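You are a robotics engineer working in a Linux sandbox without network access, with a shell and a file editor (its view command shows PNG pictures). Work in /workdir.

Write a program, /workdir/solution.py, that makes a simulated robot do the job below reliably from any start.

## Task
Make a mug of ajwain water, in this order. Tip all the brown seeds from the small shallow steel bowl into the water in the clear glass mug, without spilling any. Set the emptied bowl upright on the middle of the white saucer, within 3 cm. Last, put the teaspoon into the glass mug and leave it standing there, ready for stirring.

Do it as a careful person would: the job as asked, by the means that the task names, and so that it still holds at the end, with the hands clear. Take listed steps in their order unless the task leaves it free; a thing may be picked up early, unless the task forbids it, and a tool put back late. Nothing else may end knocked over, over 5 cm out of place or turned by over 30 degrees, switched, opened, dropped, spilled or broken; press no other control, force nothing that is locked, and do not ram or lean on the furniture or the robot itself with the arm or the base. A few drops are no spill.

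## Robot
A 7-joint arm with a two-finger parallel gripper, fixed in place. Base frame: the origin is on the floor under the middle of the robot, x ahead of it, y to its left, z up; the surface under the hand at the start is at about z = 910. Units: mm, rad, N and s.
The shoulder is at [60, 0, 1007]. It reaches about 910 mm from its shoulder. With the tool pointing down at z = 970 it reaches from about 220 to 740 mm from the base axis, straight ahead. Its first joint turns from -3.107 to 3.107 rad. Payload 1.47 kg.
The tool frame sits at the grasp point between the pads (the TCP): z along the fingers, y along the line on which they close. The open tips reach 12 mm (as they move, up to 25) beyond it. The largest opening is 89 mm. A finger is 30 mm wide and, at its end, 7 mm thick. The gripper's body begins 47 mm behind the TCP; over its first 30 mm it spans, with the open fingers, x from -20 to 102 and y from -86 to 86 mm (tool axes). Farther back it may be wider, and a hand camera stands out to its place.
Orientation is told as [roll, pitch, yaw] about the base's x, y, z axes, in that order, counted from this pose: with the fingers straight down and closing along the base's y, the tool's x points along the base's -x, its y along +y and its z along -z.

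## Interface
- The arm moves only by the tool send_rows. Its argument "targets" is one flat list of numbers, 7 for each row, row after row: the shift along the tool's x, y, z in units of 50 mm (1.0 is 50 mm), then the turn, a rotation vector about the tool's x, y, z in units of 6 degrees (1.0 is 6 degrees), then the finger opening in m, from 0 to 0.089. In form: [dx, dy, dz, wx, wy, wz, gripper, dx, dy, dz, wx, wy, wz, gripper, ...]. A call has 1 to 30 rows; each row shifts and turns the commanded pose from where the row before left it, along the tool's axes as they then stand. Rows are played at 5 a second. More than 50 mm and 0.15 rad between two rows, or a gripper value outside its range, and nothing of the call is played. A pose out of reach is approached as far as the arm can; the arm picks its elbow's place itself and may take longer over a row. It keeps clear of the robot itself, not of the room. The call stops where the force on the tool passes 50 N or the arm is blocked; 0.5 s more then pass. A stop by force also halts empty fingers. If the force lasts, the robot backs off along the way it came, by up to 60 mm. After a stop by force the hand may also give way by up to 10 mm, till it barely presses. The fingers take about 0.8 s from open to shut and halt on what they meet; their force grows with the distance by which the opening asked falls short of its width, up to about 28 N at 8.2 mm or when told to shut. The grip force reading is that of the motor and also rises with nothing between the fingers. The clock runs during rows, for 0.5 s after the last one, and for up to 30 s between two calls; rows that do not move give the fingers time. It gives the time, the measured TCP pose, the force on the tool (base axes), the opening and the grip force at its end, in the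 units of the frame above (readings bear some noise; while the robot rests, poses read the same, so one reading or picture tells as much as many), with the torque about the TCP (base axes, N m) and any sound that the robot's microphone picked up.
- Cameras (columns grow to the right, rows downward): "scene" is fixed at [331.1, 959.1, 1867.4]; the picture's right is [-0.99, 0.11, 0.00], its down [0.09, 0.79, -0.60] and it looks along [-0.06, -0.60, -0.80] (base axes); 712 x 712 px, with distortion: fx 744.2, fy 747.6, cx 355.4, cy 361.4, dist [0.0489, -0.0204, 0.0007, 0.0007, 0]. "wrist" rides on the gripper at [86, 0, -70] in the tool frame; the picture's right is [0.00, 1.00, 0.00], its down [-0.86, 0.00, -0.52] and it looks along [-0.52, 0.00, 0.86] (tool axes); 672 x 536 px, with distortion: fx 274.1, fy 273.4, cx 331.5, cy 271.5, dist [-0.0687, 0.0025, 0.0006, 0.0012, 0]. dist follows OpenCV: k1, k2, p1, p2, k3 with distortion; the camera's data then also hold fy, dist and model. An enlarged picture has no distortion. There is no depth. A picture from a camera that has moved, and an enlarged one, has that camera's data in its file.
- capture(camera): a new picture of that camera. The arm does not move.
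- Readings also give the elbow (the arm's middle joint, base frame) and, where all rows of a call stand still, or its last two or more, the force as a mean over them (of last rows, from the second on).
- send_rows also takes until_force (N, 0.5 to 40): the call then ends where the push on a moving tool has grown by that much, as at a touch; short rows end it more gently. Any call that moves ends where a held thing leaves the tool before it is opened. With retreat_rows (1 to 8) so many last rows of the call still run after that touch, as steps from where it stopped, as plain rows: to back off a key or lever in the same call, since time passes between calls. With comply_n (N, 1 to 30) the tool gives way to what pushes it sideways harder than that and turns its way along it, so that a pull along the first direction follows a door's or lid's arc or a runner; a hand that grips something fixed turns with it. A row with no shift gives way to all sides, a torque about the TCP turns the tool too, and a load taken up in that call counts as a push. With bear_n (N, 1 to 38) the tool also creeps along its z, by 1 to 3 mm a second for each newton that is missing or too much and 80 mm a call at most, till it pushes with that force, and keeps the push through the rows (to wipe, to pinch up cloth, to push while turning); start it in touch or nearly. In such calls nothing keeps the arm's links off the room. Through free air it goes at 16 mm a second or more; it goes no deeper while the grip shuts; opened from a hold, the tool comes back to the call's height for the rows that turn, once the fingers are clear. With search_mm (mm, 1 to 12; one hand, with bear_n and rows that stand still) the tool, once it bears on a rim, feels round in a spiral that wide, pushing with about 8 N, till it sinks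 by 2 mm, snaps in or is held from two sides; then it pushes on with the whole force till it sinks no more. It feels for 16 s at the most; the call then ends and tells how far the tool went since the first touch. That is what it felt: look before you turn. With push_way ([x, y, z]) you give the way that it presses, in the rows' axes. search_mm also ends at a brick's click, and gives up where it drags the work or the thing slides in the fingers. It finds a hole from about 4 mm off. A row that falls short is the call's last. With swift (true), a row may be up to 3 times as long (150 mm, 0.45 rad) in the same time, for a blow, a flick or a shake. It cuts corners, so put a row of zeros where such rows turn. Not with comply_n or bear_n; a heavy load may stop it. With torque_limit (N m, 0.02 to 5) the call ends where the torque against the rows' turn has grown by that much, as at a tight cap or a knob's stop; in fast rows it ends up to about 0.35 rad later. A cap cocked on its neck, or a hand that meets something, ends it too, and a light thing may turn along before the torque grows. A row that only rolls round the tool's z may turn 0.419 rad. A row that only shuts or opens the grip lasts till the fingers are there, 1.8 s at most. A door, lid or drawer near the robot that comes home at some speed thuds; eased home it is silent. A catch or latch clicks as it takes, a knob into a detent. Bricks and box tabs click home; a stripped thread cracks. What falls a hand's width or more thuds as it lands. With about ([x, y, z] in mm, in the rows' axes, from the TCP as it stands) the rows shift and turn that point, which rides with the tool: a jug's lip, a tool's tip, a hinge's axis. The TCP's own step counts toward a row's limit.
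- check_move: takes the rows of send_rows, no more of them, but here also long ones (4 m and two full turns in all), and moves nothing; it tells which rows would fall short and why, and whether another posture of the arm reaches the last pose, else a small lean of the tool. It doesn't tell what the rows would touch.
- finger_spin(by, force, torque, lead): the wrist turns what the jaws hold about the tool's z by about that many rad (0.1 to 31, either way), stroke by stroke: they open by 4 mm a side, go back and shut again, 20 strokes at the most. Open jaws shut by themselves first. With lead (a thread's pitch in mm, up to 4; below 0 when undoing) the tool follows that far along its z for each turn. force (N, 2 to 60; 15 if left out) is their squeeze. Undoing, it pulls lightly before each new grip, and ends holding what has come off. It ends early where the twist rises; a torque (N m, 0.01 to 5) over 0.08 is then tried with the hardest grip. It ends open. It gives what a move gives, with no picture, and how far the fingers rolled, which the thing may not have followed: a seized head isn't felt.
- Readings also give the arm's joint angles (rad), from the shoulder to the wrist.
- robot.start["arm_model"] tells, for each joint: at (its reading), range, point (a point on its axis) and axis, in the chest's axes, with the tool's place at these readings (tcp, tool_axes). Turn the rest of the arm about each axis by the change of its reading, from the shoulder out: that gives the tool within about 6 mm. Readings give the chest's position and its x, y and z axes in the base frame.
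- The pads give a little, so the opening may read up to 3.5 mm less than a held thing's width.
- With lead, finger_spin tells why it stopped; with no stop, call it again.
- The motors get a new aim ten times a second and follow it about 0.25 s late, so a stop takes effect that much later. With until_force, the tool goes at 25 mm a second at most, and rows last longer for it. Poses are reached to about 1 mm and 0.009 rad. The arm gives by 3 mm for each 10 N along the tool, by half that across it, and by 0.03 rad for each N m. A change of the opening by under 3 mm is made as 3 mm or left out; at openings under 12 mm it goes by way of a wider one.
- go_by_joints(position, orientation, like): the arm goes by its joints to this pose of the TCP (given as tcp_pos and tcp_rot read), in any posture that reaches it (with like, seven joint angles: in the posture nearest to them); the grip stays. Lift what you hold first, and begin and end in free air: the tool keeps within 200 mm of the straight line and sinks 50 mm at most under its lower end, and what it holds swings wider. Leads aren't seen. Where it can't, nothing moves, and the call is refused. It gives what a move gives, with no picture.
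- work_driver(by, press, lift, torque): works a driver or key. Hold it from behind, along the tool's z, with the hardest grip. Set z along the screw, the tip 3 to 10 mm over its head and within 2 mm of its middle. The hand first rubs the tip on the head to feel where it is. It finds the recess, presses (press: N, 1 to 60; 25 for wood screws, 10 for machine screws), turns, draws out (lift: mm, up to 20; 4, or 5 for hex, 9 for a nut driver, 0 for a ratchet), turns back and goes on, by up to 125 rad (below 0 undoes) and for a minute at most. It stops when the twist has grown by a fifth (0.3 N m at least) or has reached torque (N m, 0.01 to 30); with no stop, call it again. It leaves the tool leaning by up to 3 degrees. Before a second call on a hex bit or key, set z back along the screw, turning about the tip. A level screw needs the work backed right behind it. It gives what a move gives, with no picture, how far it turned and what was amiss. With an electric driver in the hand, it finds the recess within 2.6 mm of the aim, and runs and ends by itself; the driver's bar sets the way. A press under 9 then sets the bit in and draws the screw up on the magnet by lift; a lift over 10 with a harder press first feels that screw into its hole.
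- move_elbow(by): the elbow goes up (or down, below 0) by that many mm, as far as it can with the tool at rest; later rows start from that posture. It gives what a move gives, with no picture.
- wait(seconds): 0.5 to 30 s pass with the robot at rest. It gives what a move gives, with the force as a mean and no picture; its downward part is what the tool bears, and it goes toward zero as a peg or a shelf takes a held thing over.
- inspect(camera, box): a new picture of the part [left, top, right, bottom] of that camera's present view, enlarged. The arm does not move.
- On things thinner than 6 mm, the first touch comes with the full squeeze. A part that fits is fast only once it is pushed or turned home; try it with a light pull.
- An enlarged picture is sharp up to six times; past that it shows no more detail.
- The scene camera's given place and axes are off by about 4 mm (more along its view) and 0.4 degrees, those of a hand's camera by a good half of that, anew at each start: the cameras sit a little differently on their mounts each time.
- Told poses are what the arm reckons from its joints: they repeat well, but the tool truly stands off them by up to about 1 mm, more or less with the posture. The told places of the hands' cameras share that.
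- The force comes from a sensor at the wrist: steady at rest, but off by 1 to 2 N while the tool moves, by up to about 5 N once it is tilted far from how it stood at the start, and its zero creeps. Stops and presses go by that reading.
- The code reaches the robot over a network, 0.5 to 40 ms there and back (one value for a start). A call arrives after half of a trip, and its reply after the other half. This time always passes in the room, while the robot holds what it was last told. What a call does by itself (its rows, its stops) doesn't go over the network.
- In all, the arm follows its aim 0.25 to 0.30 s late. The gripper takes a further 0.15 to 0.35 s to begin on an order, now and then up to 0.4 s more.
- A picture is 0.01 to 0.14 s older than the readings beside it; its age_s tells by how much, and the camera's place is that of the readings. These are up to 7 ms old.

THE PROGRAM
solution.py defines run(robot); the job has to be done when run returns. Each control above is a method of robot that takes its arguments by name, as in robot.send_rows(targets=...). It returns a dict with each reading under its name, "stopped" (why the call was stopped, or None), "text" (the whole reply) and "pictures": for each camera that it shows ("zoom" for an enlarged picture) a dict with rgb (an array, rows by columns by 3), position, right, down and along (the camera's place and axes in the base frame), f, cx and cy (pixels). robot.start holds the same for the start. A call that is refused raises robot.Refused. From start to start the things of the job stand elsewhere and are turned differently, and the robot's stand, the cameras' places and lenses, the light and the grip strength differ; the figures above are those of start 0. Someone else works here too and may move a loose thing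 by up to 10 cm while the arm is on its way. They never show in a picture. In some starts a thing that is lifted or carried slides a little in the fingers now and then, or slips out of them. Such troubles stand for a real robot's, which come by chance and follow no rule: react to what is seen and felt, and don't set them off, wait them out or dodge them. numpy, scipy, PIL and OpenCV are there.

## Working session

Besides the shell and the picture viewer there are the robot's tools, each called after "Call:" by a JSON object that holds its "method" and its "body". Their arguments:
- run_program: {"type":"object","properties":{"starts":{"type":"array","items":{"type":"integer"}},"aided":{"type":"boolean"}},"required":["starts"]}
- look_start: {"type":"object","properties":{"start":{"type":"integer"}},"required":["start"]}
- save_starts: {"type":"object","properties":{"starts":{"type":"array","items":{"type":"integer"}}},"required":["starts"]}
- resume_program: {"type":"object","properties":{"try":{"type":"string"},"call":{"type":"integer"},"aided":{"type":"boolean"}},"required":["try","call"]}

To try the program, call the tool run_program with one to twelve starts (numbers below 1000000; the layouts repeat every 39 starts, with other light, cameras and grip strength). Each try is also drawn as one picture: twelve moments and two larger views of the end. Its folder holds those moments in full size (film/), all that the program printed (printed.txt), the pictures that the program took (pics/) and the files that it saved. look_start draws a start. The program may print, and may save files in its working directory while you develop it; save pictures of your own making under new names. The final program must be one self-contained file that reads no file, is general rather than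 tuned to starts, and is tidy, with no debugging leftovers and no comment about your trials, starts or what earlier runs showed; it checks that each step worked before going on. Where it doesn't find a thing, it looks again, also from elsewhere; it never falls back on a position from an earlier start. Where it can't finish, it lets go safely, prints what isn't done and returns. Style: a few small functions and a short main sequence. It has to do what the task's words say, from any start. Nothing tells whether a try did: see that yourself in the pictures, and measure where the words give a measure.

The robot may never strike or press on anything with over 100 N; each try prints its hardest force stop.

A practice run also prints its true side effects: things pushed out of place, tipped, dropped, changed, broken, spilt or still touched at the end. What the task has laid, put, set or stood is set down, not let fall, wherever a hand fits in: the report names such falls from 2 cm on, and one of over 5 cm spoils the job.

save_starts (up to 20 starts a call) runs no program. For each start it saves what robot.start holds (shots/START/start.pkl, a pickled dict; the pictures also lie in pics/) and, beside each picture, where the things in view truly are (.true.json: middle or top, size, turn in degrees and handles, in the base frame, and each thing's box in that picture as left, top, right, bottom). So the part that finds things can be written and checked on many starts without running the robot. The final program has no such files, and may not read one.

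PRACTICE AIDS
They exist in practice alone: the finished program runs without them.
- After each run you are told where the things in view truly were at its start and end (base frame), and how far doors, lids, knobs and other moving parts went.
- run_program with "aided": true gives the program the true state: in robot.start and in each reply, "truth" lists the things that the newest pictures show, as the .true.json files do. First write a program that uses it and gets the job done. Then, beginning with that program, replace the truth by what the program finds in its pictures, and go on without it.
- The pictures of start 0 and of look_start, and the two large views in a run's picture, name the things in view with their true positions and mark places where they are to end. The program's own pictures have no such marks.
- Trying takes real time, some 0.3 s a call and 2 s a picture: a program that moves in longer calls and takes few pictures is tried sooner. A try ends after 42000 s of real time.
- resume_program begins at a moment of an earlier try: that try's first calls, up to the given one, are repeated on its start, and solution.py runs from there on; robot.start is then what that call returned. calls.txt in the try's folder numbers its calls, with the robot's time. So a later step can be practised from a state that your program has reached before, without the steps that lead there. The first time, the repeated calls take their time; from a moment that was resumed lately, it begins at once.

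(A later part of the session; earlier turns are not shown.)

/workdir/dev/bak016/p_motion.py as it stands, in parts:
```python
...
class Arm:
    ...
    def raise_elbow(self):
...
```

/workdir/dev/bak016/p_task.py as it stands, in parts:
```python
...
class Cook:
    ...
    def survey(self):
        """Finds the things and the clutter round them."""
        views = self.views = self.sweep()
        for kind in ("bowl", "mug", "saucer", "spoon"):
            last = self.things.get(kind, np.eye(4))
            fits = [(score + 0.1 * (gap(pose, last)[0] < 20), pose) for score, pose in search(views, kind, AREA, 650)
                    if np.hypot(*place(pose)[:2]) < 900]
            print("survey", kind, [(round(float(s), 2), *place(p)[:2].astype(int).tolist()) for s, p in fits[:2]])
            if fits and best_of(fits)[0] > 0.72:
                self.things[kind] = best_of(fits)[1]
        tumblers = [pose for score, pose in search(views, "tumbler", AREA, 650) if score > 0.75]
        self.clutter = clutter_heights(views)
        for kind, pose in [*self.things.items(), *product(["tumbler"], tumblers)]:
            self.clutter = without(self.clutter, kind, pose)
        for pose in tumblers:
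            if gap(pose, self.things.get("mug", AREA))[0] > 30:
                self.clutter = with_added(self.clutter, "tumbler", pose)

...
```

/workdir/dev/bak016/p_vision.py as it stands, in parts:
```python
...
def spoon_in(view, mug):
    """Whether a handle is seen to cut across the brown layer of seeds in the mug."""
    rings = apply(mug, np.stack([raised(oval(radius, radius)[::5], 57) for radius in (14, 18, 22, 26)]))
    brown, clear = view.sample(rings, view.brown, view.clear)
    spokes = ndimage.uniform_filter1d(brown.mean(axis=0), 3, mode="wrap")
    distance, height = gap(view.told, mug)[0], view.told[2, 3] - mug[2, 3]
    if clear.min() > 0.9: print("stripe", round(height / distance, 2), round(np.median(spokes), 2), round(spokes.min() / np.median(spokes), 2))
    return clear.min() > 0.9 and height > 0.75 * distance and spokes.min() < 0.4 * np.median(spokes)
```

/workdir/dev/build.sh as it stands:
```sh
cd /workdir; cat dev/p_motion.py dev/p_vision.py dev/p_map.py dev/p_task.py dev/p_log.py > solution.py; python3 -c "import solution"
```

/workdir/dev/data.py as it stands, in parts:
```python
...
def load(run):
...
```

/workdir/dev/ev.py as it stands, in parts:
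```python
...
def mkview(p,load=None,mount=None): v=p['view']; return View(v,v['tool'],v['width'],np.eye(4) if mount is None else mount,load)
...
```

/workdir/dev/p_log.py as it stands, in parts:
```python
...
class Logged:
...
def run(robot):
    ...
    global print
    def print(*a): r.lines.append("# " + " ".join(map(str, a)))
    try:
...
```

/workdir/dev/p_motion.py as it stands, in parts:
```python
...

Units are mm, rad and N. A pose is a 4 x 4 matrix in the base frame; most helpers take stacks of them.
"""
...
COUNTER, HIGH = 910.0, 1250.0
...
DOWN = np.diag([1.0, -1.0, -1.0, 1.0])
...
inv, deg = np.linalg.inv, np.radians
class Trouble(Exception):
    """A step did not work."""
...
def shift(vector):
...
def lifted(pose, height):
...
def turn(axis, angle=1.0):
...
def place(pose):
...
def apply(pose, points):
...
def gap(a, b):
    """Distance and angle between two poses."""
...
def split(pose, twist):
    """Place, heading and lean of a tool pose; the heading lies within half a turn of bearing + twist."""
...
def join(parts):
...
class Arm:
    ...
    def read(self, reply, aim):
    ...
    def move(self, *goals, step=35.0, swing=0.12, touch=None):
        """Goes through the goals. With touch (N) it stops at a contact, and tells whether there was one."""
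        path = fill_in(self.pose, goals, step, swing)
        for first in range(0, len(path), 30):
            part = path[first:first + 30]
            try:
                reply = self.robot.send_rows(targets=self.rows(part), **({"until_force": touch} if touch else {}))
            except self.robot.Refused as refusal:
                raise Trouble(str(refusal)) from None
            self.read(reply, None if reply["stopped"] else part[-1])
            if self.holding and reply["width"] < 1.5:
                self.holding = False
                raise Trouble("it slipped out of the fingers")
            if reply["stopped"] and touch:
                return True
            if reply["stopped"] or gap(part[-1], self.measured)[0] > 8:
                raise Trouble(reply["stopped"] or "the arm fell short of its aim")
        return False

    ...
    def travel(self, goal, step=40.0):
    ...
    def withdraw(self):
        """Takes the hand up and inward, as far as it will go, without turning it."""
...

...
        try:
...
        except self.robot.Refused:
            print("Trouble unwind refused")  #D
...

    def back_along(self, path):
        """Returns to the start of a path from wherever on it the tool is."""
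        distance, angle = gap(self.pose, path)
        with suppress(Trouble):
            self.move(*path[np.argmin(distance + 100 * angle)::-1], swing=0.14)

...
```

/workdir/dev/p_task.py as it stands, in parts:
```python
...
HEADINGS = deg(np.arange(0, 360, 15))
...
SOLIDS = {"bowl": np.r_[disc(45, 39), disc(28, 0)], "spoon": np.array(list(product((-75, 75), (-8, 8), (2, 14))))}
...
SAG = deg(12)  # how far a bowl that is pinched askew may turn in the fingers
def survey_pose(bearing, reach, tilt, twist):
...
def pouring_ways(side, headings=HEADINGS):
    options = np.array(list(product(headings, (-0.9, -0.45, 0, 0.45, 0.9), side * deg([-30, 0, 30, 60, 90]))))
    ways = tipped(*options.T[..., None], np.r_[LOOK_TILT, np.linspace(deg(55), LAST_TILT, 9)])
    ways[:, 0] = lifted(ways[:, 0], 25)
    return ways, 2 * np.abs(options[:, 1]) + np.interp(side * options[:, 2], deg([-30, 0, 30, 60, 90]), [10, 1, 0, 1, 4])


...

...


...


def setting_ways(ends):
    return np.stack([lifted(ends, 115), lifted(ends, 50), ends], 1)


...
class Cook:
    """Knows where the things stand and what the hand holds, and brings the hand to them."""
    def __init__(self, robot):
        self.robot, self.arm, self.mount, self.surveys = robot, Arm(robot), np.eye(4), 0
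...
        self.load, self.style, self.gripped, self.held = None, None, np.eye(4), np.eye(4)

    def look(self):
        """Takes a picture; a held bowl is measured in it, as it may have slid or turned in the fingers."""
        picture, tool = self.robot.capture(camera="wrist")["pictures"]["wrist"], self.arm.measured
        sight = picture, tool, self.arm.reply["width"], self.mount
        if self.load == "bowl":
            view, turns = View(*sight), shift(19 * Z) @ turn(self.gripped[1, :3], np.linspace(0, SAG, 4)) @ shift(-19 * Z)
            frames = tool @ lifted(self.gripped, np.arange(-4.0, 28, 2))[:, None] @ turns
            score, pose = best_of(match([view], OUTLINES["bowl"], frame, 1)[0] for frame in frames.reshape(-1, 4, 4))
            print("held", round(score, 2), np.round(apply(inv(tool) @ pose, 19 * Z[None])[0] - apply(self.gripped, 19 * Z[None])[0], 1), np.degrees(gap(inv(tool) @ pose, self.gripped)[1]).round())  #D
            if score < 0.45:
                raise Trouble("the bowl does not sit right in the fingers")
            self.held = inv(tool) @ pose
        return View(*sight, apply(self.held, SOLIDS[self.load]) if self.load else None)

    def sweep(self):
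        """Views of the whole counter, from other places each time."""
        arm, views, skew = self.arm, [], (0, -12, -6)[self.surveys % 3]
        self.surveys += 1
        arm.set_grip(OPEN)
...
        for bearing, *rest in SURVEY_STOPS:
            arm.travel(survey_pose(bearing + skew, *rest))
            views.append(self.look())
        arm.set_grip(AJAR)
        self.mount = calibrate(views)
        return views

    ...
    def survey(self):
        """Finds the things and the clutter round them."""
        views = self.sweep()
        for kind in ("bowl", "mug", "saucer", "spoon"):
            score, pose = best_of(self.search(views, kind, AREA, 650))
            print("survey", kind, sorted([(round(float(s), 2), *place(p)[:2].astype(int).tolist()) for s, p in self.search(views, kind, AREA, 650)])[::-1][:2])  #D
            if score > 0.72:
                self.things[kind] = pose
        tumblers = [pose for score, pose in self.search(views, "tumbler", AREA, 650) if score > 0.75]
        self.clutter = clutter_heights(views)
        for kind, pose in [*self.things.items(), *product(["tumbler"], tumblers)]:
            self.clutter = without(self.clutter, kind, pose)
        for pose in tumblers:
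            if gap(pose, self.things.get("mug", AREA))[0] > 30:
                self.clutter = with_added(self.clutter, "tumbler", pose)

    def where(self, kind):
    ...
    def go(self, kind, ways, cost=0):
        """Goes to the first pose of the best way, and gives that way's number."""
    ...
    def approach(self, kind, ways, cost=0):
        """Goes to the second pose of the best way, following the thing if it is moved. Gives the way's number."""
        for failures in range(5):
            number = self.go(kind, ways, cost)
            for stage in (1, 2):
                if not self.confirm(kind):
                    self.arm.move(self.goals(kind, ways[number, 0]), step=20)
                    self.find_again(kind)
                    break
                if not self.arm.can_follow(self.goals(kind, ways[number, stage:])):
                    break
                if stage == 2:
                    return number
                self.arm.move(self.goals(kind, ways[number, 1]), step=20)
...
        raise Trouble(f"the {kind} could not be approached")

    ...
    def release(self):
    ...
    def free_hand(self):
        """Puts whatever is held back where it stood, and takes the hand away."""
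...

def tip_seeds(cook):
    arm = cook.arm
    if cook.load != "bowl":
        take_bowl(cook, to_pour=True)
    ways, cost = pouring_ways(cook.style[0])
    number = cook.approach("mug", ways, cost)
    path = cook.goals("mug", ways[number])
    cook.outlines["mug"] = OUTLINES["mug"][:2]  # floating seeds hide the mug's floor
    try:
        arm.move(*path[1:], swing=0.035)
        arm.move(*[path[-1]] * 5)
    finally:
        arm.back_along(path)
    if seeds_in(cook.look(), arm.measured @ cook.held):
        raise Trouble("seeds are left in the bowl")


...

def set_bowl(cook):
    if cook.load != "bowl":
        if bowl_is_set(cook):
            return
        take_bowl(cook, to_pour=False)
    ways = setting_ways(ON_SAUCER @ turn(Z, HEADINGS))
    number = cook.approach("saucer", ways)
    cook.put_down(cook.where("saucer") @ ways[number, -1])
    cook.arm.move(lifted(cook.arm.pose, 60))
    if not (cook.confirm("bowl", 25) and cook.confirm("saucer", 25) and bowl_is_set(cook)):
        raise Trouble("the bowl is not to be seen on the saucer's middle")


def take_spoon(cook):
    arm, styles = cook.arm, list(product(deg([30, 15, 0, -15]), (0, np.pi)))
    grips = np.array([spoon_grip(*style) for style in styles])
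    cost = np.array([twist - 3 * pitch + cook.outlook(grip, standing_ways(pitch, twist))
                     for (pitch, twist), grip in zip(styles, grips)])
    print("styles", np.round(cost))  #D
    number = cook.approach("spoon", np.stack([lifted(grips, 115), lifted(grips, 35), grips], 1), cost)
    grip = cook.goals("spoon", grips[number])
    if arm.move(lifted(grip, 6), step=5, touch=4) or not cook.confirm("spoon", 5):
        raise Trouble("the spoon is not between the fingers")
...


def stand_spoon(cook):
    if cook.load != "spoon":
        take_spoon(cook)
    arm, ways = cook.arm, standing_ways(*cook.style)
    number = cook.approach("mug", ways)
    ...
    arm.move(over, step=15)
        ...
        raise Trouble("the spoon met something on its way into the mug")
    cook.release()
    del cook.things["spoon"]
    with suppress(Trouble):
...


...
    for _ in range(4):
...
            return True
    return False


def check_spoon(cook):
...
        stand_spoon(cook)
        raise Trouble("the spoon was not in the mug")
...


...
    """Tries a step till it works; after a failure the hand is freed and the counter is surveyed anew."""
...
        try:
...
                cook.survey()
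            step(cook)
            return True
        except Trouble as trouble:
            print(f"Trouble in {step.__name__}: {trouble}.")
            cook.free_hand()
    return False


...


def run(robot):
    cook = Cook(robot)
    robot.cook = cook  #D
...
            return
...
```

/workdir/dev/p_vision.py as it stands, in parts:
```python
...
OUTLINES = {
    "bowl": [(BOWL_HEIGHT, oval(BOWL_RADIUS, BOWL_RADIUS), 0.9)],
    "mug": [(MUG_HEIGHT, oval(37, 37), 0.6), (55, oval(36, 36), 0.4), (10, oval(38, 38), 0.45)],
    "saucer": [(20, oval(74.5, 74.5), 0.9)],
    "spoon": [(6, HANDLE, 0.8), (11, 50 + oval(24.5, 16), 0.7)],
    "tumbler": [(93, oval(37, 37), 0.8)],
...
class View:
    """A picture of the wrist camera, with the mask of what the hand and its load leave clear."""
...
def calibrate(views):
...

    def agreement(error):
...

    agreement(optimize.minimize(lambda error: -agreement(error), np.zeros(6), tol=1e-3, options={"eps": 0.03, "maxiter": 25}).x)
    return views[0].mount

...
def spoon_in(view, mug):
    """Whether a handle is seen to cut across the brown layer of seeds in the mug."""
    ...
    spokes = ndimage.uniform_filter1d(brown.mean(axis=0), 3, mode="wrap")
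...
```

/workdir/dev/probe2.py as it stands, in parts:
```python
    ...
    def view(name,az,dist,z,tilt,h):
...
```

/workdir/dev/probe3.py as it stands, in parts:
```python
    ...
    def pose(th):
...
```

```bash
cd /workdir; python3 - <<'EOF'
def sub(f,a,b):
    s=open(f).read(); assert s.count(a)==1,(f,a,s.count(a)); open(f,'w').write(s.replace(a,b))
m='dev/p_motion.py'
s=open(m).read()
a=s.index('    def straighten(self):'); b=s.index('    def back_along')
s=s[:a]+'''    def unwind(self, goal):
        """Goes to a high pose in the arm's plain posture, or else points the hand straight down near the robot."""
        bearing, heading = np.arctan2(goal[1, 3], goal[0, 3]), split(self.pose, 0.0)[3]
        orientation = Rotation.from_matrix((goal @ turn(Y, np.pi))[:3, :3]).as_euler("xyz")
        try:
            self.read(self.robot.go_by_joints(position=place(goal).tolist(), orientation=orientation.tolist(),
                                              like=[float(bearing), -0.7, 0.0, 2.2, 0.0, 1.0, 0.0]), goal)
        except self.robot.Refused as refusal:
            print("Trouble unwind", refusal)  #D
            self.move(turn(Z, bearing) @ shift([380, 0, HIGH]) @ turn(Z, heading - bearing) @ DOWN)

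'''+s[b:]
s=s.replace("except self.robot.Refused as refusal:\n            print(\"Trouble unwind\", refusal)  #D","except self.robot.Refused:\n            print(\"Trouble unwind refused\")  #D")
open(m,'w').write(s)
t='dev/p_task.py'
sub(t,'''        arm.straighten()
        arm.travel(survey_pose(np.clip(np.degrees(np.arctan2(*arm.pose[1::-1, 3])), -40, 80), 390, 42, 0))
        arm.raise_elbow()
''','''        arm.unwind(survey_pose(np.clip(np.degrees(np.arctan2(arm.pose[1, 3], arm.pose[0, 3])), -40, 80), 390, 42, 0))
''')
sub(t,'''def setting_ways(ends):''','''def looking_ways():
    """The empty hand over the mug, clear of a standing spoon, with the camera looking in."""
    poses = [shift([-back, 0, 200]) @ turn(Y, -deg(tilt)) @ DOWN for tilt, back in ((0, 30), (25, 95), (50, 125))]
    return (turn(Z, HEADINGS)[:, None] @ poses).reshape(-1, 1, 4, 4)


def akin(ways, number):
    """Which ways begin with much the same turn of the hand as this one."""
    return gap(ways[number, 0], ways[:, 0])[1] < 0.6


def setting_ways(ends):''')
sub(t,'''cost = cost + 10 * failures * (gap(ways[number, 0], ways[:, 0])[1] < 0.6)''','''cost = cost + 10 * failures * akin(ways, number)''')
s=open(t).read()
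a=s.index('''    cook.release()
    arm.withdraw()
    del cook.things["spoon"]'''); b=s.index('def achieve')
s=s[:a]+'''    cook.release()
    del cook.things["spoon"]
    with suppress(Trouble):
        arm.move(lifted(arm.pose, 60), step=15)


def spoon_stands(cook):
    """Looks into the mug, from up to four sides."""
    ways, cost = looking_ways(), 0
    for _ in range(4):
        cost = cost + 30 * akin(ways, cook.go("mug", ways, cost))
        if spoon_in(cook.look(), cook.where("mug")):
            return True
    return False


def check_spoon(cook):
    if not spoon_stands(cook):
        stand_spoon(cook)
        raise Trouble("the spoon was not in the mug")
    cook.arm.withdraw()


'''+s[b:]
a=s.index('def achieve')
s=s[:a]+'''def achieve(cook, step, tries):
    """Tries a step till it works; after a failure the hand is freed and the counter is surveyed anew."""
    for count in range(tries):
        try:
            if (count or not cook.things) and not cook.load:
                cook.survey()
            step(cook)
            return True
        except Trouble as trouble:
            print(f"Trouble in {step.__name__}: {trouble}.")
            cook.free_hand()
    return False


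STEPS = [("tip the seeds into the mug", tip_seeds, 8), ("set the bowl on the saucer", set_bowl, 8),
         ("stand the spoon in the mug", stand_spoon, 8), ("see that the spoon stands there", check_spoon, 3)]


def run(robot):
    cook = Cook(robot)
    robot.cook = cook  #D
    for number, (_, step, tries) in enumerate(STEPS):
        if not achieve(cook, step, tries):
            print("Not done:", "; ".join(words for words, _, _ in STEPS[number:]))
            return
    print("The ajwain water is ready for stirring.")
'''
open(t,'w').write(s)
sub(t,'''        self.views = []
''','')
sub(t,'self.outlines, self.things, self.clutter, self.views = dict(OUTLINES), {}, None, []','self.outlines, self.things, self.clutter = dict(OUTLINES), {}, None')
sub(t,'views = self.views = self.sweep()','views = self.sweep()')
sub(t,'''    if cook.load != "spoon":
        take_spoon(cook)
    arm, ways''','''    if cook.load != "spoon":
        take_spoon(cook)
    arm, ways''')
v='dev/p_vision.py'
s=open(v).read()
a=s.index('    distance, height = gap(view.told, mug)'); 
s=s[:a]+'''    print("stripe", round(clear.min(), 2), round(np.median(spokes), 2), round(spokes.min() / np.median(spokes), 2))  #D
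    return clear.min() > 0.9 and spokes.min() < 0.4 * np.median(spokes)
'''
open(v,'w').write(s)
sub('dev/p_log.py','''def print(*a): r.lines''','''def print(*a): r.lines''')
EOF
sh dev/build.sh; cat > dev/final.sh <<'EOF'
cd /workdir; cat dev/p_motion.py dev/p_vision.py dev/p_map.py dev/p_task.py | grep -v '  #D$' > solution.py; python3 -c "import solution"
EOF
grep -n "views" dev/p_task.py | head -20
```

```text
106:        arm, views, skew = self.arm, [], (0, -12, -6)[self.surveys % 3]
112:            views.append(self.look())
114:        self.mount = calibrate(views)
115:        return views
117:    def search(self, views, kind, frame, reach):
120:        fits = match(views, self.outlines[kind], frame, reach, 2.0, headings)
127:        views = self.sweep()
129:            score, pose = best_of(self.search(views, kind, AREA, 650))
130:            print("survey", kind, sorted([(round(float(s), 2), *place(p)[:2].astype(int).tolist()) for s, p in self.search(views, kind, AREA, 650)])[::-1][:2])  #D
133:        tumblers = [pose for score, pose in self.search(views, "tumbler", AREA, 650) if score > 0.75]
134:        self.clutter = clutter_heights(views)
165:        here, views = self.arm.pose @ self.held, [self.look()]
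170:            views.append(self.look())
171:        score, pose = best_of(self.search(views, kind, self.where(kind), 150))
```

Call:
{"method": "run_program", "body": {"starts": [87,95,94,93,90,128], "aided": true}}

```text
start 87: the program ran to its end; ended at 155 s after 98 calls; force stops 0; side effects: none; picture: runs/027_start87/film.png
truly, at the start (base frame, mm): seed bowl middle [356.0, 202.0, 929.0], turned 13.0 degrees; glass mug middle [516.0, 434.0, 955.0], turned -61.0 degrees; saucer middle [69.0, 535.0, 920.0], turned -112.0 degrees; teaspoon middle [614.0, 268.0, 918.0], turned -34.0 degrees; glass mug top [509.0, 447.0, 919.0], turned -61.0 degrees
truly, at the end (base frame, mm): seed bowl middle [72.0, 534.0, 936.0], turned 32.0 degrees; glass mug middle [516.0, 434.0, 955.0], turned -61.0 degrees; saucer middle [69.0, 535.0, 920.0], turned -112.0 degrees; teaspoon middle [507.0, 462.0, 978.0], turned -85.0 degrees; glass mug top [509.0, 447.0, 919.0], turned -61.0 degrees
truly, parts that move: kettle switch turns from 0 (shut) to 14 (open) degrees: 0 at the start, 0 to 0 on the way, 0 at the end; kettle lid turns from 0 (shut) to 82 (open) degrees: -0 at the start, -0 to -0 on the way, -0 at the end; grinder dial turns from 0 (shut) to 144 (open) degrees: 0 at the start, 0 to 0 on the way, 0 at the end; kitchen scale tare button slides from 0 (shut) to 2 (open) mm: -0 at the start, -0 to -0 on the way, -0 at the end; top drawer slides from 0 (shut) to 475 (open) mm: 0 at the start, 0 to 0 on the way, 0 at the end

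start 95: the program ran to its end; ended at 182 s after 121 calls; force stops 0; side effects: none; picture: runs/027_start95/film.png
truly, at the start (base frame, mm): seed bowl middle [457.0, -55.0, 929.0], turned 94.0 degrees; glass mug middle [718.0, -77.0, 955.0], turned 75.0 degrees; saucer middle [377.0, 166.0, 920.0], turned 133.0 degrees; teaspoon middle [571.0, -180.0, 918.0], turned 41.0 degrees; glass mug top [714.0, -91.0, 919.0], turned 75.0 degrees
truly, at the end (base frame, mm): seed bowl middle [377.0, 165.0, 936.0], turned 79.0 degrees; glass mug middle [718.0, -77.0, 955.0], turned 75.0 degrees; saucer middle [377.0, 166.0, 920.0], turned 133.0 degrees; teaspoon middle [719.0, -105.0, 978.0], turned 109.0 degrees; kettle switch middle [793.0, 102.0, 948.0], turned to 0.0 degrees (shut 0.0, open 14.0)
truly, parts that move: kettle switch turns from 0 (shut) to 14 (open) degrees: 0 at the start, 0 to 0 on the way, 0 at the end; kettle lid turns from 0 (shut) to 82 (open) degrees: -0 at the start, -0 to -0 on the way, -0 at the end; grinder dial turns from 0 (shut) to 144 (open) degrees: 0 at the start, 0 to 0 on the way, 0 at the end; grinder rotor turns from 0 (shut) to 360 (open) degrees: 0 at the start, 0 to 0 on the way, 0 at the end
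# Trouble unwind refused
# Trouble in tip_seeds: the arm fell short of its aim.
# again spoon 0.95 [ 651.9 -217.5]

start 94: the program ran to its end; ended at 216 s after 132 calls; force stops 0; side effects: none; picture: runs/027_start94/film.png
truly, at the start (base frame, mm): seed bowl middle [711.0, 403.0, 929.0], turned -151.0 degrees; glass mug middle [507.0, 637.0, 955.0], turned -136.0 degrees; saucer middle [280.0, 595.0, 920.0], turned -134.0 degrees; teaspoon middle [557.0, 317.0, 918.0], turned 163.0 degrees; glass mug top [518.0, 647.0, 919.0], turned -136.0 degrees
truly, at the end (base frame, mm): seed bowl middle [283.0, 593.0, 936.0], turned -119.0 degrees; glass mug middle [507.0, 637.0, 955.0], turned -136.0 degrees; saucer middle [280.0, 595.0, 920.0], turned -134.0 degrees; teaspoon middle [528.0, 659.0, 978.0], turned -137.0 degrees; glass mug top [518.0, 647.0, 919.0], turned -136.0 degrees
truly, parts that move: kettle switch turns from 0 (shut) to 14 (open) degrees: 0 at the start, 0 to 0 on the way, 0 at the end; kettle lid turns from 0 (shut) to 82 (open) degrees: -0 at the start, -0 to -0 on the way, -0 at the end; grinder dial turns from 0 (shut) to 144 (open) degrees: 0 at the start, 0 to 0 on the way, 0 at the end; kitchen scale tare button slides from 0 (shut) to 2 (open) mm: -0 at the start, -0 to -0 on the way, -0 at the end
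# Trouble in check_spoon: there is no free way to the mug.

start 93: the program ran to its end; ended at 171 s after 113 calls; force stops 0; side effects: none; picture: runs/027_start93/film.png
truly, at the start (base frame, mm): seed bowl middle [573.0, 441.0, 929.0], turned -171.0 degrees; glass mug middle [335.0, 276.0, 955.0], turned 160.0 degrees; saucer middle [165.0, 462.0, 920.0], turned 146.0 degrees; teaspoon middle [568.0, 168.0, 918.0], turned -149.0 degrees; glass mug top [349.0, 271.0, 919.0], turned 160.0 degrees
truly, at the end (base frame, mm): seed bowl middle [164.0, 463.0, 936.0], turned -120.0 degrees; glass mug middle [335.0, 276.0, 955.0], turned 160.0 degrees; saucer middle [165.0, 462.0, 920.0], turned 145.0 degrees; teaspoon middle [338.0, 282.0, 978.0], turned -39.0 degrees; glass mug top [349.0, 271.0, 919.0], turned 160.0 degrees
truly, parts that move: kettle switch turns from 0 (shut) to 14 (open) degrees: 0 at the start, 0 to 0 on the way, 0 at the end; grinder dial turns from 0 (shut) to 144 (open) degrees: 0 at the start, 0 to 0 on the way, 0 at the end; kitchen scale tare button slides from 0 (shut) to 2 (open) mm: -0 at the start, -0 to -0 on the way, -0 at the end; induction plate heat dial turns from 210 (shut) to 0 (open) degrees: 210 at the start, 210 to 210 on the way, 210 at the end
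# again spoon 0.91 [502.7 132.6]

start 90: the program ran to its end; ended at 157 s after 99 calls; force stops 0; side effects: none; picture: runs/027_start90/film.png
truly, at the start (base frame, mm): seed bowl middle [408.0, 203.0, 929.0], turned 80.0 degrees; glass mug middle [389.0, 574.0, 955.0], turned -82.0 degrees; saucer middle [252.0, 446.0, 920.0], turned 60.0 degrees; teaspoon middle [336.0, 266.0, 918.0], turned -136.0 degrees
truly, at the end (base frame, mm): seed bowl middle [250.0, 447.0, 936.0], turned 65.0 degrees; glass mug middle [389.0, 574.0, 955.0], turned -82.0 degrees; saucer middle [252.0, 446.0, 920.0], turned 60.0 degrees; teaspoon middle [402.0, 592.0, 978.0], turned -162.0 degrees; steel tumbler middle [226.0, 721.0, 957.0], turned -45.0 degrees; grinder dial middle [368.0, 766.0, 982.0], turned to 0.0 degrees (shut 0.0, open 144.0); grinder jar lid middle [397.0, 847.0, 1172.0], turned 160.0 degrees
truly, parts that move: kettle switch turns from 0 (shut) to 14 (open) degrees: 0 at the start, 0 to 0 on the way, 0 at the end; kettle lid turns from 0 (shut) to 82 (open) degrees: -0 at the start, -0 to -0 on the way, -0 at the end; grinder dial turns from 0 (shut) to 144 (open) degrees: 0 at the start, 0 to 0 on the way, 0 at the end; kitchen scale tare button slides from 0 (shut) to 2 (open) mm: -0 at the start, -0 to -0 on the way, -0 at the end

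start 128: the program ran to its end; ended at 156 s after 99 calls; force stops 0; side effects: none; picture: runs/027_start128/film.png
truly, at the start (base frame, mm): seed bowl middle [358.0, 539.0, 929.0], turned 100.0 degrees; glass mug middle [418.0, 233.0, 955.0], turned 167.0 degrees; saucer middle [83.0, 482.0, 920.0], turned 130.0 degrees; teaspoon middle [508.0, 328.0, 918.0], turned -19.0 degrees
truly, at the end (base frame, mm): seed bowl middle [82.0, 482.0, 936.0], turned 87.0 degrees; glass mug middle [418.0, 233.0, 955.0], turned 167.0 degrees; saucer middle [83.0, 482.0, 920.0], turned 130.0 degrees; teaspoon middle [441.0, 217.0, 978.0], turned 124.0 degrees; glass mug top [433.0, 229.0, 919.0], turned 167.0 degrees; steel tumbler middle [711.0, 244.0, 957.0], turned -45.0 degrees
truly, parts that move: kettle switch turns from 0 (shut) to 14 (open) degrees: 0 at the start, 0 to 0 on the way, 0 at the end; grinder dial turns from 0 (shut) to 144 (open) degrees: 0 at the start, 0 to 0 on the way, 0 at the end; kitchen scale tare button slides from 0 (shut) to 2 (open) mm: -0 at the start, -0 to -0 on the way, -0 at the end; kettle lid turns from 0 (shut) to 82 (open) degrees: -0 at the start, -0 to -0 on the way, -0 at the end
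```

```bash
cd /workdir; R=$(ls runs | tail -1 | cut -c1-3); python3 dev/sum.py $R | cut -c1-300; grep -h -E "unwind|spoon_stands|stripe|withdraw<check" runs/${R}_start*/log.txt | grep -v PIC | cut -c1-190
```

```text
87: bo 1.04/.45,1.04/.45 mu 1.02/.65,1.02/.65 sa 1.10/.00,1.10/.00 sp 1.01/.67
    conf bo.97 bo.90 mu1.46 mu1.30 sa1.09 sa1.10 bo1.06 sa1.06 sp1.07 sp1.04 sp1.06 mu.91 mu.85 | held 0.71 | seeds 0.019 | eff 18 8 6 18 38 1 | stripe 0.14
90: bo 1.06/.53,1.06/.53 mu .93/.65,.93/.65 sa 1.10/.00,1.10/.00 sp .96/.66
    conf bo1.09 bo1.05 mu1.11 mu1.08 sa1.10 sa1.10 bo.96 sa1.10 sp1.06 sp.77 sp.79 mu.85 mu.85 | held 0.74 | seeds 0.023 | eff 16 11 8 22 35 1 | stripe 0.16
93: bo 1.06/.60,1.06/.60 mu 1.27/.00,1.27/.00 sa 1.10/.32,1.10/.32 sp .93/.62
    conf bo1.08 bo1.09 mu1.15 mu.80 sa1.10 sa1.10 bo1.00 sa1.10 sp.97 sp.34 sp.97 sp1.07 sp1.07 mu1.04 mu1.07 | held 0.90 | seeds 0.017 | eff 10 7 7 29 2 5 70 38 1 | stripe 0.2
94: bo 1.04/.45,.91/.00 mu .93/.00,.91/.72 sa 1.10/.00,1.09/.30 sp .92/.59,.54/.00
    conf bo1.02 bo1.09 mu1.24 mu1.18 sa1.06 sa.87 bo.89 sa1.09 sp1.03 sp1.09 sp1.12 mu.94 mu1.04 | held 0.56 | seeds 0.003 | eff 9 15 7 25 47 1 | stripe 0.26
95: bo 1.05/.54,1.05/.54 mu .94/.59,.94/.59 sa 1.04/.52,1.04/.52 sp 1.03/.66
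    conf bo1.06 bo1.08 mu1.16 mu1.02 sa1.10 sa1.10 bo1.01 sa1.10 sp1.03 sp.21 sp.85 sp.78 sp.74 mu1.03 mu.94 | held 0.72 | seeds 0.002 | eff 11 9 7 17 1 0 60 41 2 | stripe 0.17
128: bo 1.01/.62,1.01/.62 mu 1.18/.00,1.18/.00 sa 1.07/.00,1.07/.00 sp .99/.66
    conf bo1.08 bo1.09 mu1.09 mu.81 sa1.10 sa1.10 bo.94 sa1.10 sp.99 sp1.04 sp1.08 mu.69 mu.90 | held 0.77 | seeds 0.015 | eff 10 7 7 89 40 1 | stripe 0.15
96 travel<spoon_stands<check_spoon t=153.5 p=[422.5, 203.7, 1109.1] F=[0.0, -0.1, -0.1] w=28.1 ff=0.0 q=[0.03, -0.22, 0.42, 1.85, 0.09, 1.5, -0.87] 
# stripe 1.0 0.5 0.15
98 withdraw<check_spoon t=154.9 p=[422.1, 204.0, 1159.9] F=[-0.3, -0.1, -0.3] w=28.1 ff=0.0 q=[0.03, -0.18, 0.42, 1.66, 0.07, 1.65, -0.86] 
99 withdraw<check_spoon t=156.1 p=[395.5, 191.4, 1249.0] F=[-0.2, -0.1, -0.5] w=28.1 ff=0.1 q=[0.04, -0.14, 0.41, 1.34, 0.05, 1.93, -0.84] 
95 travel<spoon_stands<check_spoon t=151.8 p=[411.6, 449.6, 1111.5] F=[0.4, -0.2, -0.7] w=28.1 ff=0.1 q=[0.92, 0.13, 0.14, 1.58, -0.42, 1.24, 1.16] 
# stripe 1.0 0.65 0.14
97 withdraw<check_spoon t=153.3 p=[412.0, 449.3, 1159.8] F=[0.1, -0.5, -1.2] w=28.1 ff=0.1 q=[0.92, 0.16, 0.15, 1.4, -0.42, 1.38, 1.11] 
98 withdraw<check_spoon t=154.9 p=[328.3, 345.4, 1250.1] F=[0.5, -0.7, -1.1] w=28.1 ff=0.0 q=[0.92, -0.21, 0.17, 1.54, -0.35, 1.59, 1.05] 
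96 travel<spoon_stands<check_spoon t=153.1 p=[263.1, 554.6, 1108.7] F=[0.1, -1.8, -0.9] w=27.7 ff=0.0 q=[1.0, 0.13, 0.52, 1.75, -0.99, 1.16, 1.6] 
# stripe 1.0 0.5 0.16
98 withdraw<check_spoon t=154.5 p=[263.2, 555.3, 1158.6] F=[0.1, -2.1, -1.4] w=27.7 ff=0.1 q=[1.0, 0.12, 0.53, 1.63, -0.95, 1.25, 1.5] 
99 withdraw<check_spoon t=156.8 p=[227.4, 444.9, 1248.5] F=[-0.1, -1.9, -1.1] w=27.7 ff=0.2 q=[1.05, -0.27, 0.43, 1.78, -0.72, 1.32, 1.3] 
110 travel<spoon_stands<check_spoon t=168.7 p=[319.5, 280.2, 1108.7] F=[-0.4, -0.4, 0.1] w=27.9 ff=0.0 q=[0.79, -0.31, 0.03, 1.96, 0.0, 1.5, 1.08] 
# stripe 1.0 0.58 0.2
112 withdraw<check_spoon t=170.1 p=[319.7, 279.6, 1159.6] F=[-0.8, 0.0, 0.5] w=27.9 ff=0.2 q=[0.78, -0.28, 0.03, 1.78, 0.01, 1.65, 1.08] 
113 withdraw<check_spoon t=171.2 p=[319.7, 279.0, 1250.1] F=[-0.1, -0.1, 0.3] w=27.9 ff=0.1 q=[0.77, -0.14, 0.04, 1.36, 0.01, 1.92, 1.08] 
129 travel<spoon_stands<check_spoon t=212.0 p=[484.4, 525.7, 1110.5] F=[-0.1, -0.3, -0.1] w=28.1 ff=0.0 q=[0.78, 0.19, 0.05, 1.74, 0.74, 0.53, -1.0] 
# stripe 1.0 0.53 0.26
131 withdraw<check_spoon t=213.4 p=[484.1, 526.0, 1160.8] F=[0.0, -0.2, -0.2] w=28.1 ff=0.1 q=[0.78, 0.17, 0.03, 1.63, 0.64, 0.64, -0.88] 
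132 withdraw<check_spoon t=215.5 p=[344.5, 394.3, 1250.3] F=[0.1, -0.1, 0.1] w=28.1 ff=0.0 q=[0.8, -0.46, 0.01, 2.05, 0.53, 0.82, -0.71] 
# Trouble unwind refused
117 travel<spoon_stands<check_spoon t=179.0 p=[651.2, 18.0, 1108.4] F=[-0.8, -1.1, 0.7] w=28.5 ff=0.0 q=[1.33, 0.4, -1.24, 1.69, -0.51, 1.03, 1.43] 
# stripe 1.0 0.54 0.17
119 withdraw<check_spoon t=180.4 p=[650.7, 17.8, 1158.8] F=[-1.2, -1.5, 0.6] w=28.5 ff=0.0 q=[1.31, 0.38, -1.23, 1.56, -0.49, 1.14, 1.35] 
120 withdraw<check_spoon t=182.2 p=[481.2, -10.4, 1248.7] F=[-0.9, -1.5, 0.6] w=28.5 ff=0.1 q=[1.54, -0.54, -0.7, 1.82, -1.23, 1.93, 1.65] 
```

```bash
cd /workdir; head -12 runs/027_start95/log.txt | cut -c1-300; head -14 runs/027_start95/calls.txt | cut -c1-200; cat > /tmp/a.py <<'EOF'
PARTS=('p_motion.py','p_vision.py','p_map.py','p_task.py')
exec(open('/workdir/dev/ev.py').read())
import glob,os
for run in ['027_start90','027_start95','027_start87','027_start93','027_start128']:
    d=load(run); print(run,'q0',d['start']['joint angles'],d['start']['tcp_pos'])
    for p in d['pics']:
        if p['where'] in ('confirm<stand_spoon','tip_seeds'):
            v=mkview(p,apply(p['held'],SOLIDS[p['load']]),p['mount']); spoon_in(v,p['things']['mug'])
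EOF
python3 /tmp/a.py
```

```text
# Trouble unwind refused
4 travel<survey t=11.9 p=[123.3, 173.8, 1249.8] F=[-0.4, -0.9, 0.8] w=88.8 ff=0.1 q=[1.98, -0.74, -0.02, 1.86, -0.52, 2.19, 1.8] ["out of reach, approached as far as the arm can: row 4 (row 4: the arm would meet the robot's body; short by 9."]
# Trouble in tip_seeds: the arm fell short of its aim.
5 set_grip<release<free_hand t=14.0 p=[123.4, 173.8, 1249.7] F=[-0.2, -1.0, 0.8] w=17.5 ff=0.0 q=[1.98, -0.74, -0.02, 1.86, -0.52, 2.19, 1.8] 
6 release<free_hand t=14.8 p=[123.4, 173.8, 1249.7] F=[-0.2, -1.1, 0.8] w=17.5 ff=0.0 q=[1.98, -0.74, -0.02, 1.86, -0.52, 2.19, 1.8] ["out of reach, approached as far as the arm can: row 1 (row 1: the arm would meet the robot's body; short by 11"]
7 withdraw<free_hand t=16.1 p=[123.4, 173.8, 1249.7] F=[-0.3, -0.9, 0.8] w=27.5 ff=0.1 q=[1.98, -0.74, -0.02, 1.86, -0.52, 2.19, 1.8] ["out of reach, approached as far as the arm can: row 1 (row 1: the arm would meet the robot's body; short by 12"]
8 withdraw<free_hand t=17.1 p=[123.5, 174.0, 1250.7] F=[-0.2, -0.7, 0.5] w=27.5 ff=0.1 q=[2.1, -0.74, -0.07, 1.84, -0.55, 2.23, 1.87] 
# survey bowl [(1.05, 458, -54), (0.54, 728, -424)]
# survey mug [(0.94, 714, -92), (0.59, 454, -60)]
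# survey saucer [(1.04, 380, 166), (0.52, 826, 320)]
# survey spoon [(1.03, 572, -180), (0.66, 560, 576)]
# styles [11. 14. 24. 11. 14. 24.]
1 1.4 s send_rows
2 2.5 s send_rows
3 9.1 s send_rows
4 11.9 s send_rows
5 14.0 s send_rows
6 14.8 s send_rows
7 16.1 s send_rows
8 17.1 s send_rows
9 19.5 s send_rows
10 22.3 s go_by_joints
11 24.9 s send_rows
12 24.9 s capture
13 27.1 s send_rows
14 27.1 s capture
027_start90 q0 [1.642, -0.333, 0.016, 1.532, 0.007, 1.943, -1.482] [29.2, 319.2, 1250.7]
stripe 1.0 0.55 0.57
stripe 1.0 0.49 0.83
stripe 1.0 0.48 0.9
027_start95 q0 [-0.648, -0.415, 0.0, 1.491, 0.0, 2.066, 2.492] [275.7, -163.7, 1280.4]
stripe 1.0 0.53 0.63
stripe 1.0 0.53 0.84
stripe 1.0 0.52 0.86
027_start87 q0 [0.73, -0.218, 0.007, 1.428, -0.002, 1.932, -2.403] [324.9, 239.6, 1251.2]
stripe 0.0 0.55 0.49
stripe 1.0 0.57 0.65
stripe 1.0 0.63 0.57
027_start93 q0 [0.836, -0.244, 0.003, 1.454, 0.002, 1.932, -2.302] [292.6, 260.0, 1250.9]
stripe 1.0 0.59 0.72
stripe 0.0 0.36 0.36
stripe 0.0 0.44 0.38
027_start128 q0 [1.21, -0.438, -0.436, 1.342, -0.223, 2.189, -2.463] [305.3, 98.8, 1305.8]
stripe 1.0 0.52 0.67
stripe 0.0 0.26 -0.0
stripe 0.0 0.38 0.18
```

```bash
cd /workdir; python3 - <<'EOF'
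def sub(f,a,b):
    s=open(f).read(); assert s.count(a)==1,(f,a,s.count(a)); open(f,'w').write(s.replace(a,b))
m='dev/p_motion.py'; t='dev/p_task.py'; v='dev/p_vision.py'
sub(m,'''Units are mm, rad and N.''','''The wrist camera surveys the counter; things are found by their outlines, and clutter by where it hides the counter.
Each move is chosen from many candidates for reach and clearance, and each step is checked by sight or by touch.
Units are mm, rad and N.''')
sub(m,'''"""Goes to a high pose in the arm's plain posture, or else points the hand straight down near the robot."""''','''"""Goes to a high pose in the arm's plain posture, or else with the hand first pointed straight down."""''')
sub(m,'''            self.move(turn(Z, bearing) @ shift([380, 0, HIGH]) @ turn(Z, heading - bearing) @ DOWN)
''','''            self.move(turn(Z, bearing) @ shift([380, 0, HIGH]) @ turn(Z, heading - bearing) @ DOWN)
            self.travel(goal)
''')
sub(t,'''arm.pose[0, 3])), -40, 80), 390, 42, 0))''','''arm.pose[0, 3])), 20, 80), 390, 42, 0))''')
sub(t,'''def tip_seeds(cook):
''','''def tip_seeds(cook):
    """Tilts the bowl slowly about its lip over the mug, and sees that it is empty."""
''')
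sub(t,'''def set_bowl(cook):
''','''def set_bowl(cook):
    """Lowers the bowl onto the saucer till it touches, and sees that it stands in the middle."""
''')
sub(t,'''def take_spoon(cook):
''','''def take_spoon(cook):
    """Feels for the counter on both sides of the handle, and pinches it."""
''')
sub(t,'''def stand_spoon(cook):
''','''def stand_spoon(cook):
    """Lowers the spoon, tip first, to the mug's floor and lets it lean on the rim."""
''')
sub(t,'''def check_spoon(cook):
''','''def check_spoon(cook):
    """Sees that the spoon is in the mug, fetching it again if it is not, and takes the hand clear."""
''')
s=open(t).read(); a=s.index('def achieve')
s=s[:a]+'''def achieve(cook, words, step, tries):
    """Tries a step till it works; after a failure the hand is freed and the counter is surveyed anew."""
    for count in range(tries):
        try:
            if (count or not cook.things) and not cook.load:
                cook.survey()
            step(cook)
            return True
        except Trouble as trouble:
            print(f"Trouble while trying to {words}: {trouble}.")
            cook.free_hand()
    return False


STEPS = [("tip the seeds into the mug", tip_seeds, 8), ("set the bowl on the saucer", set_bowl, 8),
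         ("stand the spoon in the mug", stand_spoon, 8), ("see that the spoon stands there", check_spoon, 3)]


def run(robot):
    cook = Cook(robot)
    robot.cook = cook  #D
    for number, step in enumerate(STEPS):
        if not achieve(cook, *step):
            print("Not done:", "; ".join(words for words, _, _ in STEPS[number:]))
            return
    print("The ajwain water is ready for stirring.")
'''
open(t,'w').write(s)
sub(t,'''            view, turns = View(*sight), shift(19 * Z) @ turn(self.gripped[1, :3], np.linspace(0, SAG, 4)) @ shift(-19 * Z)
            frames = tool @ lifted(self.gripped, np.arange(-4.0, 28, 2))[:, None] @ turns
''','''            turns = shift(19 * Z) @ turn(self.gripped[1, :3], np.linspace(0, SAG, 4)) @ shift(-19 * Z)
            view, frames = View(*sight), tool @ lifted(self.gripped, np.arange(-4.0, 28, 2))[:, None] @ turns
''')
sub(t,'''    return ways, 2 * np.abs(options[:, 1]) + np.interp(side * options[:, 2], deg([-30, 0, 30, 60, 90]), [10, 1, 0, 1, 4])
''','''    awkward = np.interp(side * options[:, 2], deg([-30, 0, 30, 60, 90]), [10, 1, 0, 1, 4])
    return ways, awkward + 2 * np.abs(options[:, 1])
''')
sub(v,'''    agreement(optimize.minimize(lambda error: -agreement(error), np.zeros(6), tol=1e-3, options={"eps": 0.03, "maxiter": 25}).x)
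''','''    fit = optimize.minimize(lambda x: -agreement(x), np.zeros(6), tol=1e-3, options={"eps": 0.03, "maxiter": 25})
    agreement(fit.x)
''')
EOF
sh dev/final.sh; wc -l solution.py; grep -n -E "print|#D|open\(|pickle|truth" solution.py; awk 'length>120{print FILENAME": "FNR}' solution.py; grep -n "#" solution.py | grep -v -- "----"; cp solution.py dev/final_v1.py
```

```text
821 solution.py
806:            print(f"Trouble while trying to {words}: {trouble}.")
819:            print("Not done:", "; ".join(words for words, _, _ in STEPS[number:]))
821:    print("The ajwain water is ready for stirring.")
239:# Each thing's frame lies on the counter under its middle; a spoon's x points to its tip.
240:# An outline is a list of (height, curve as complex numbers, how strongly that edge shows).
373:# Balls (x, y, z, radius) in the tool frame: fingers, knuckles, body, its box, camera and wrist.
440:SAG = deg(12)  # how far a bowl that is pinched askew may turn in the fingers
473:# A way is a series of poses of the load (or of the empty tool) in the frame of the thing aimed at.
474:# From its first two poses that thing is looked at once more. Each way comes with a cost of its own.
719:    cook.outlines["mug"] = OUTLINES["mug"][:2]  # floating seeds hide the mug's floor
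```

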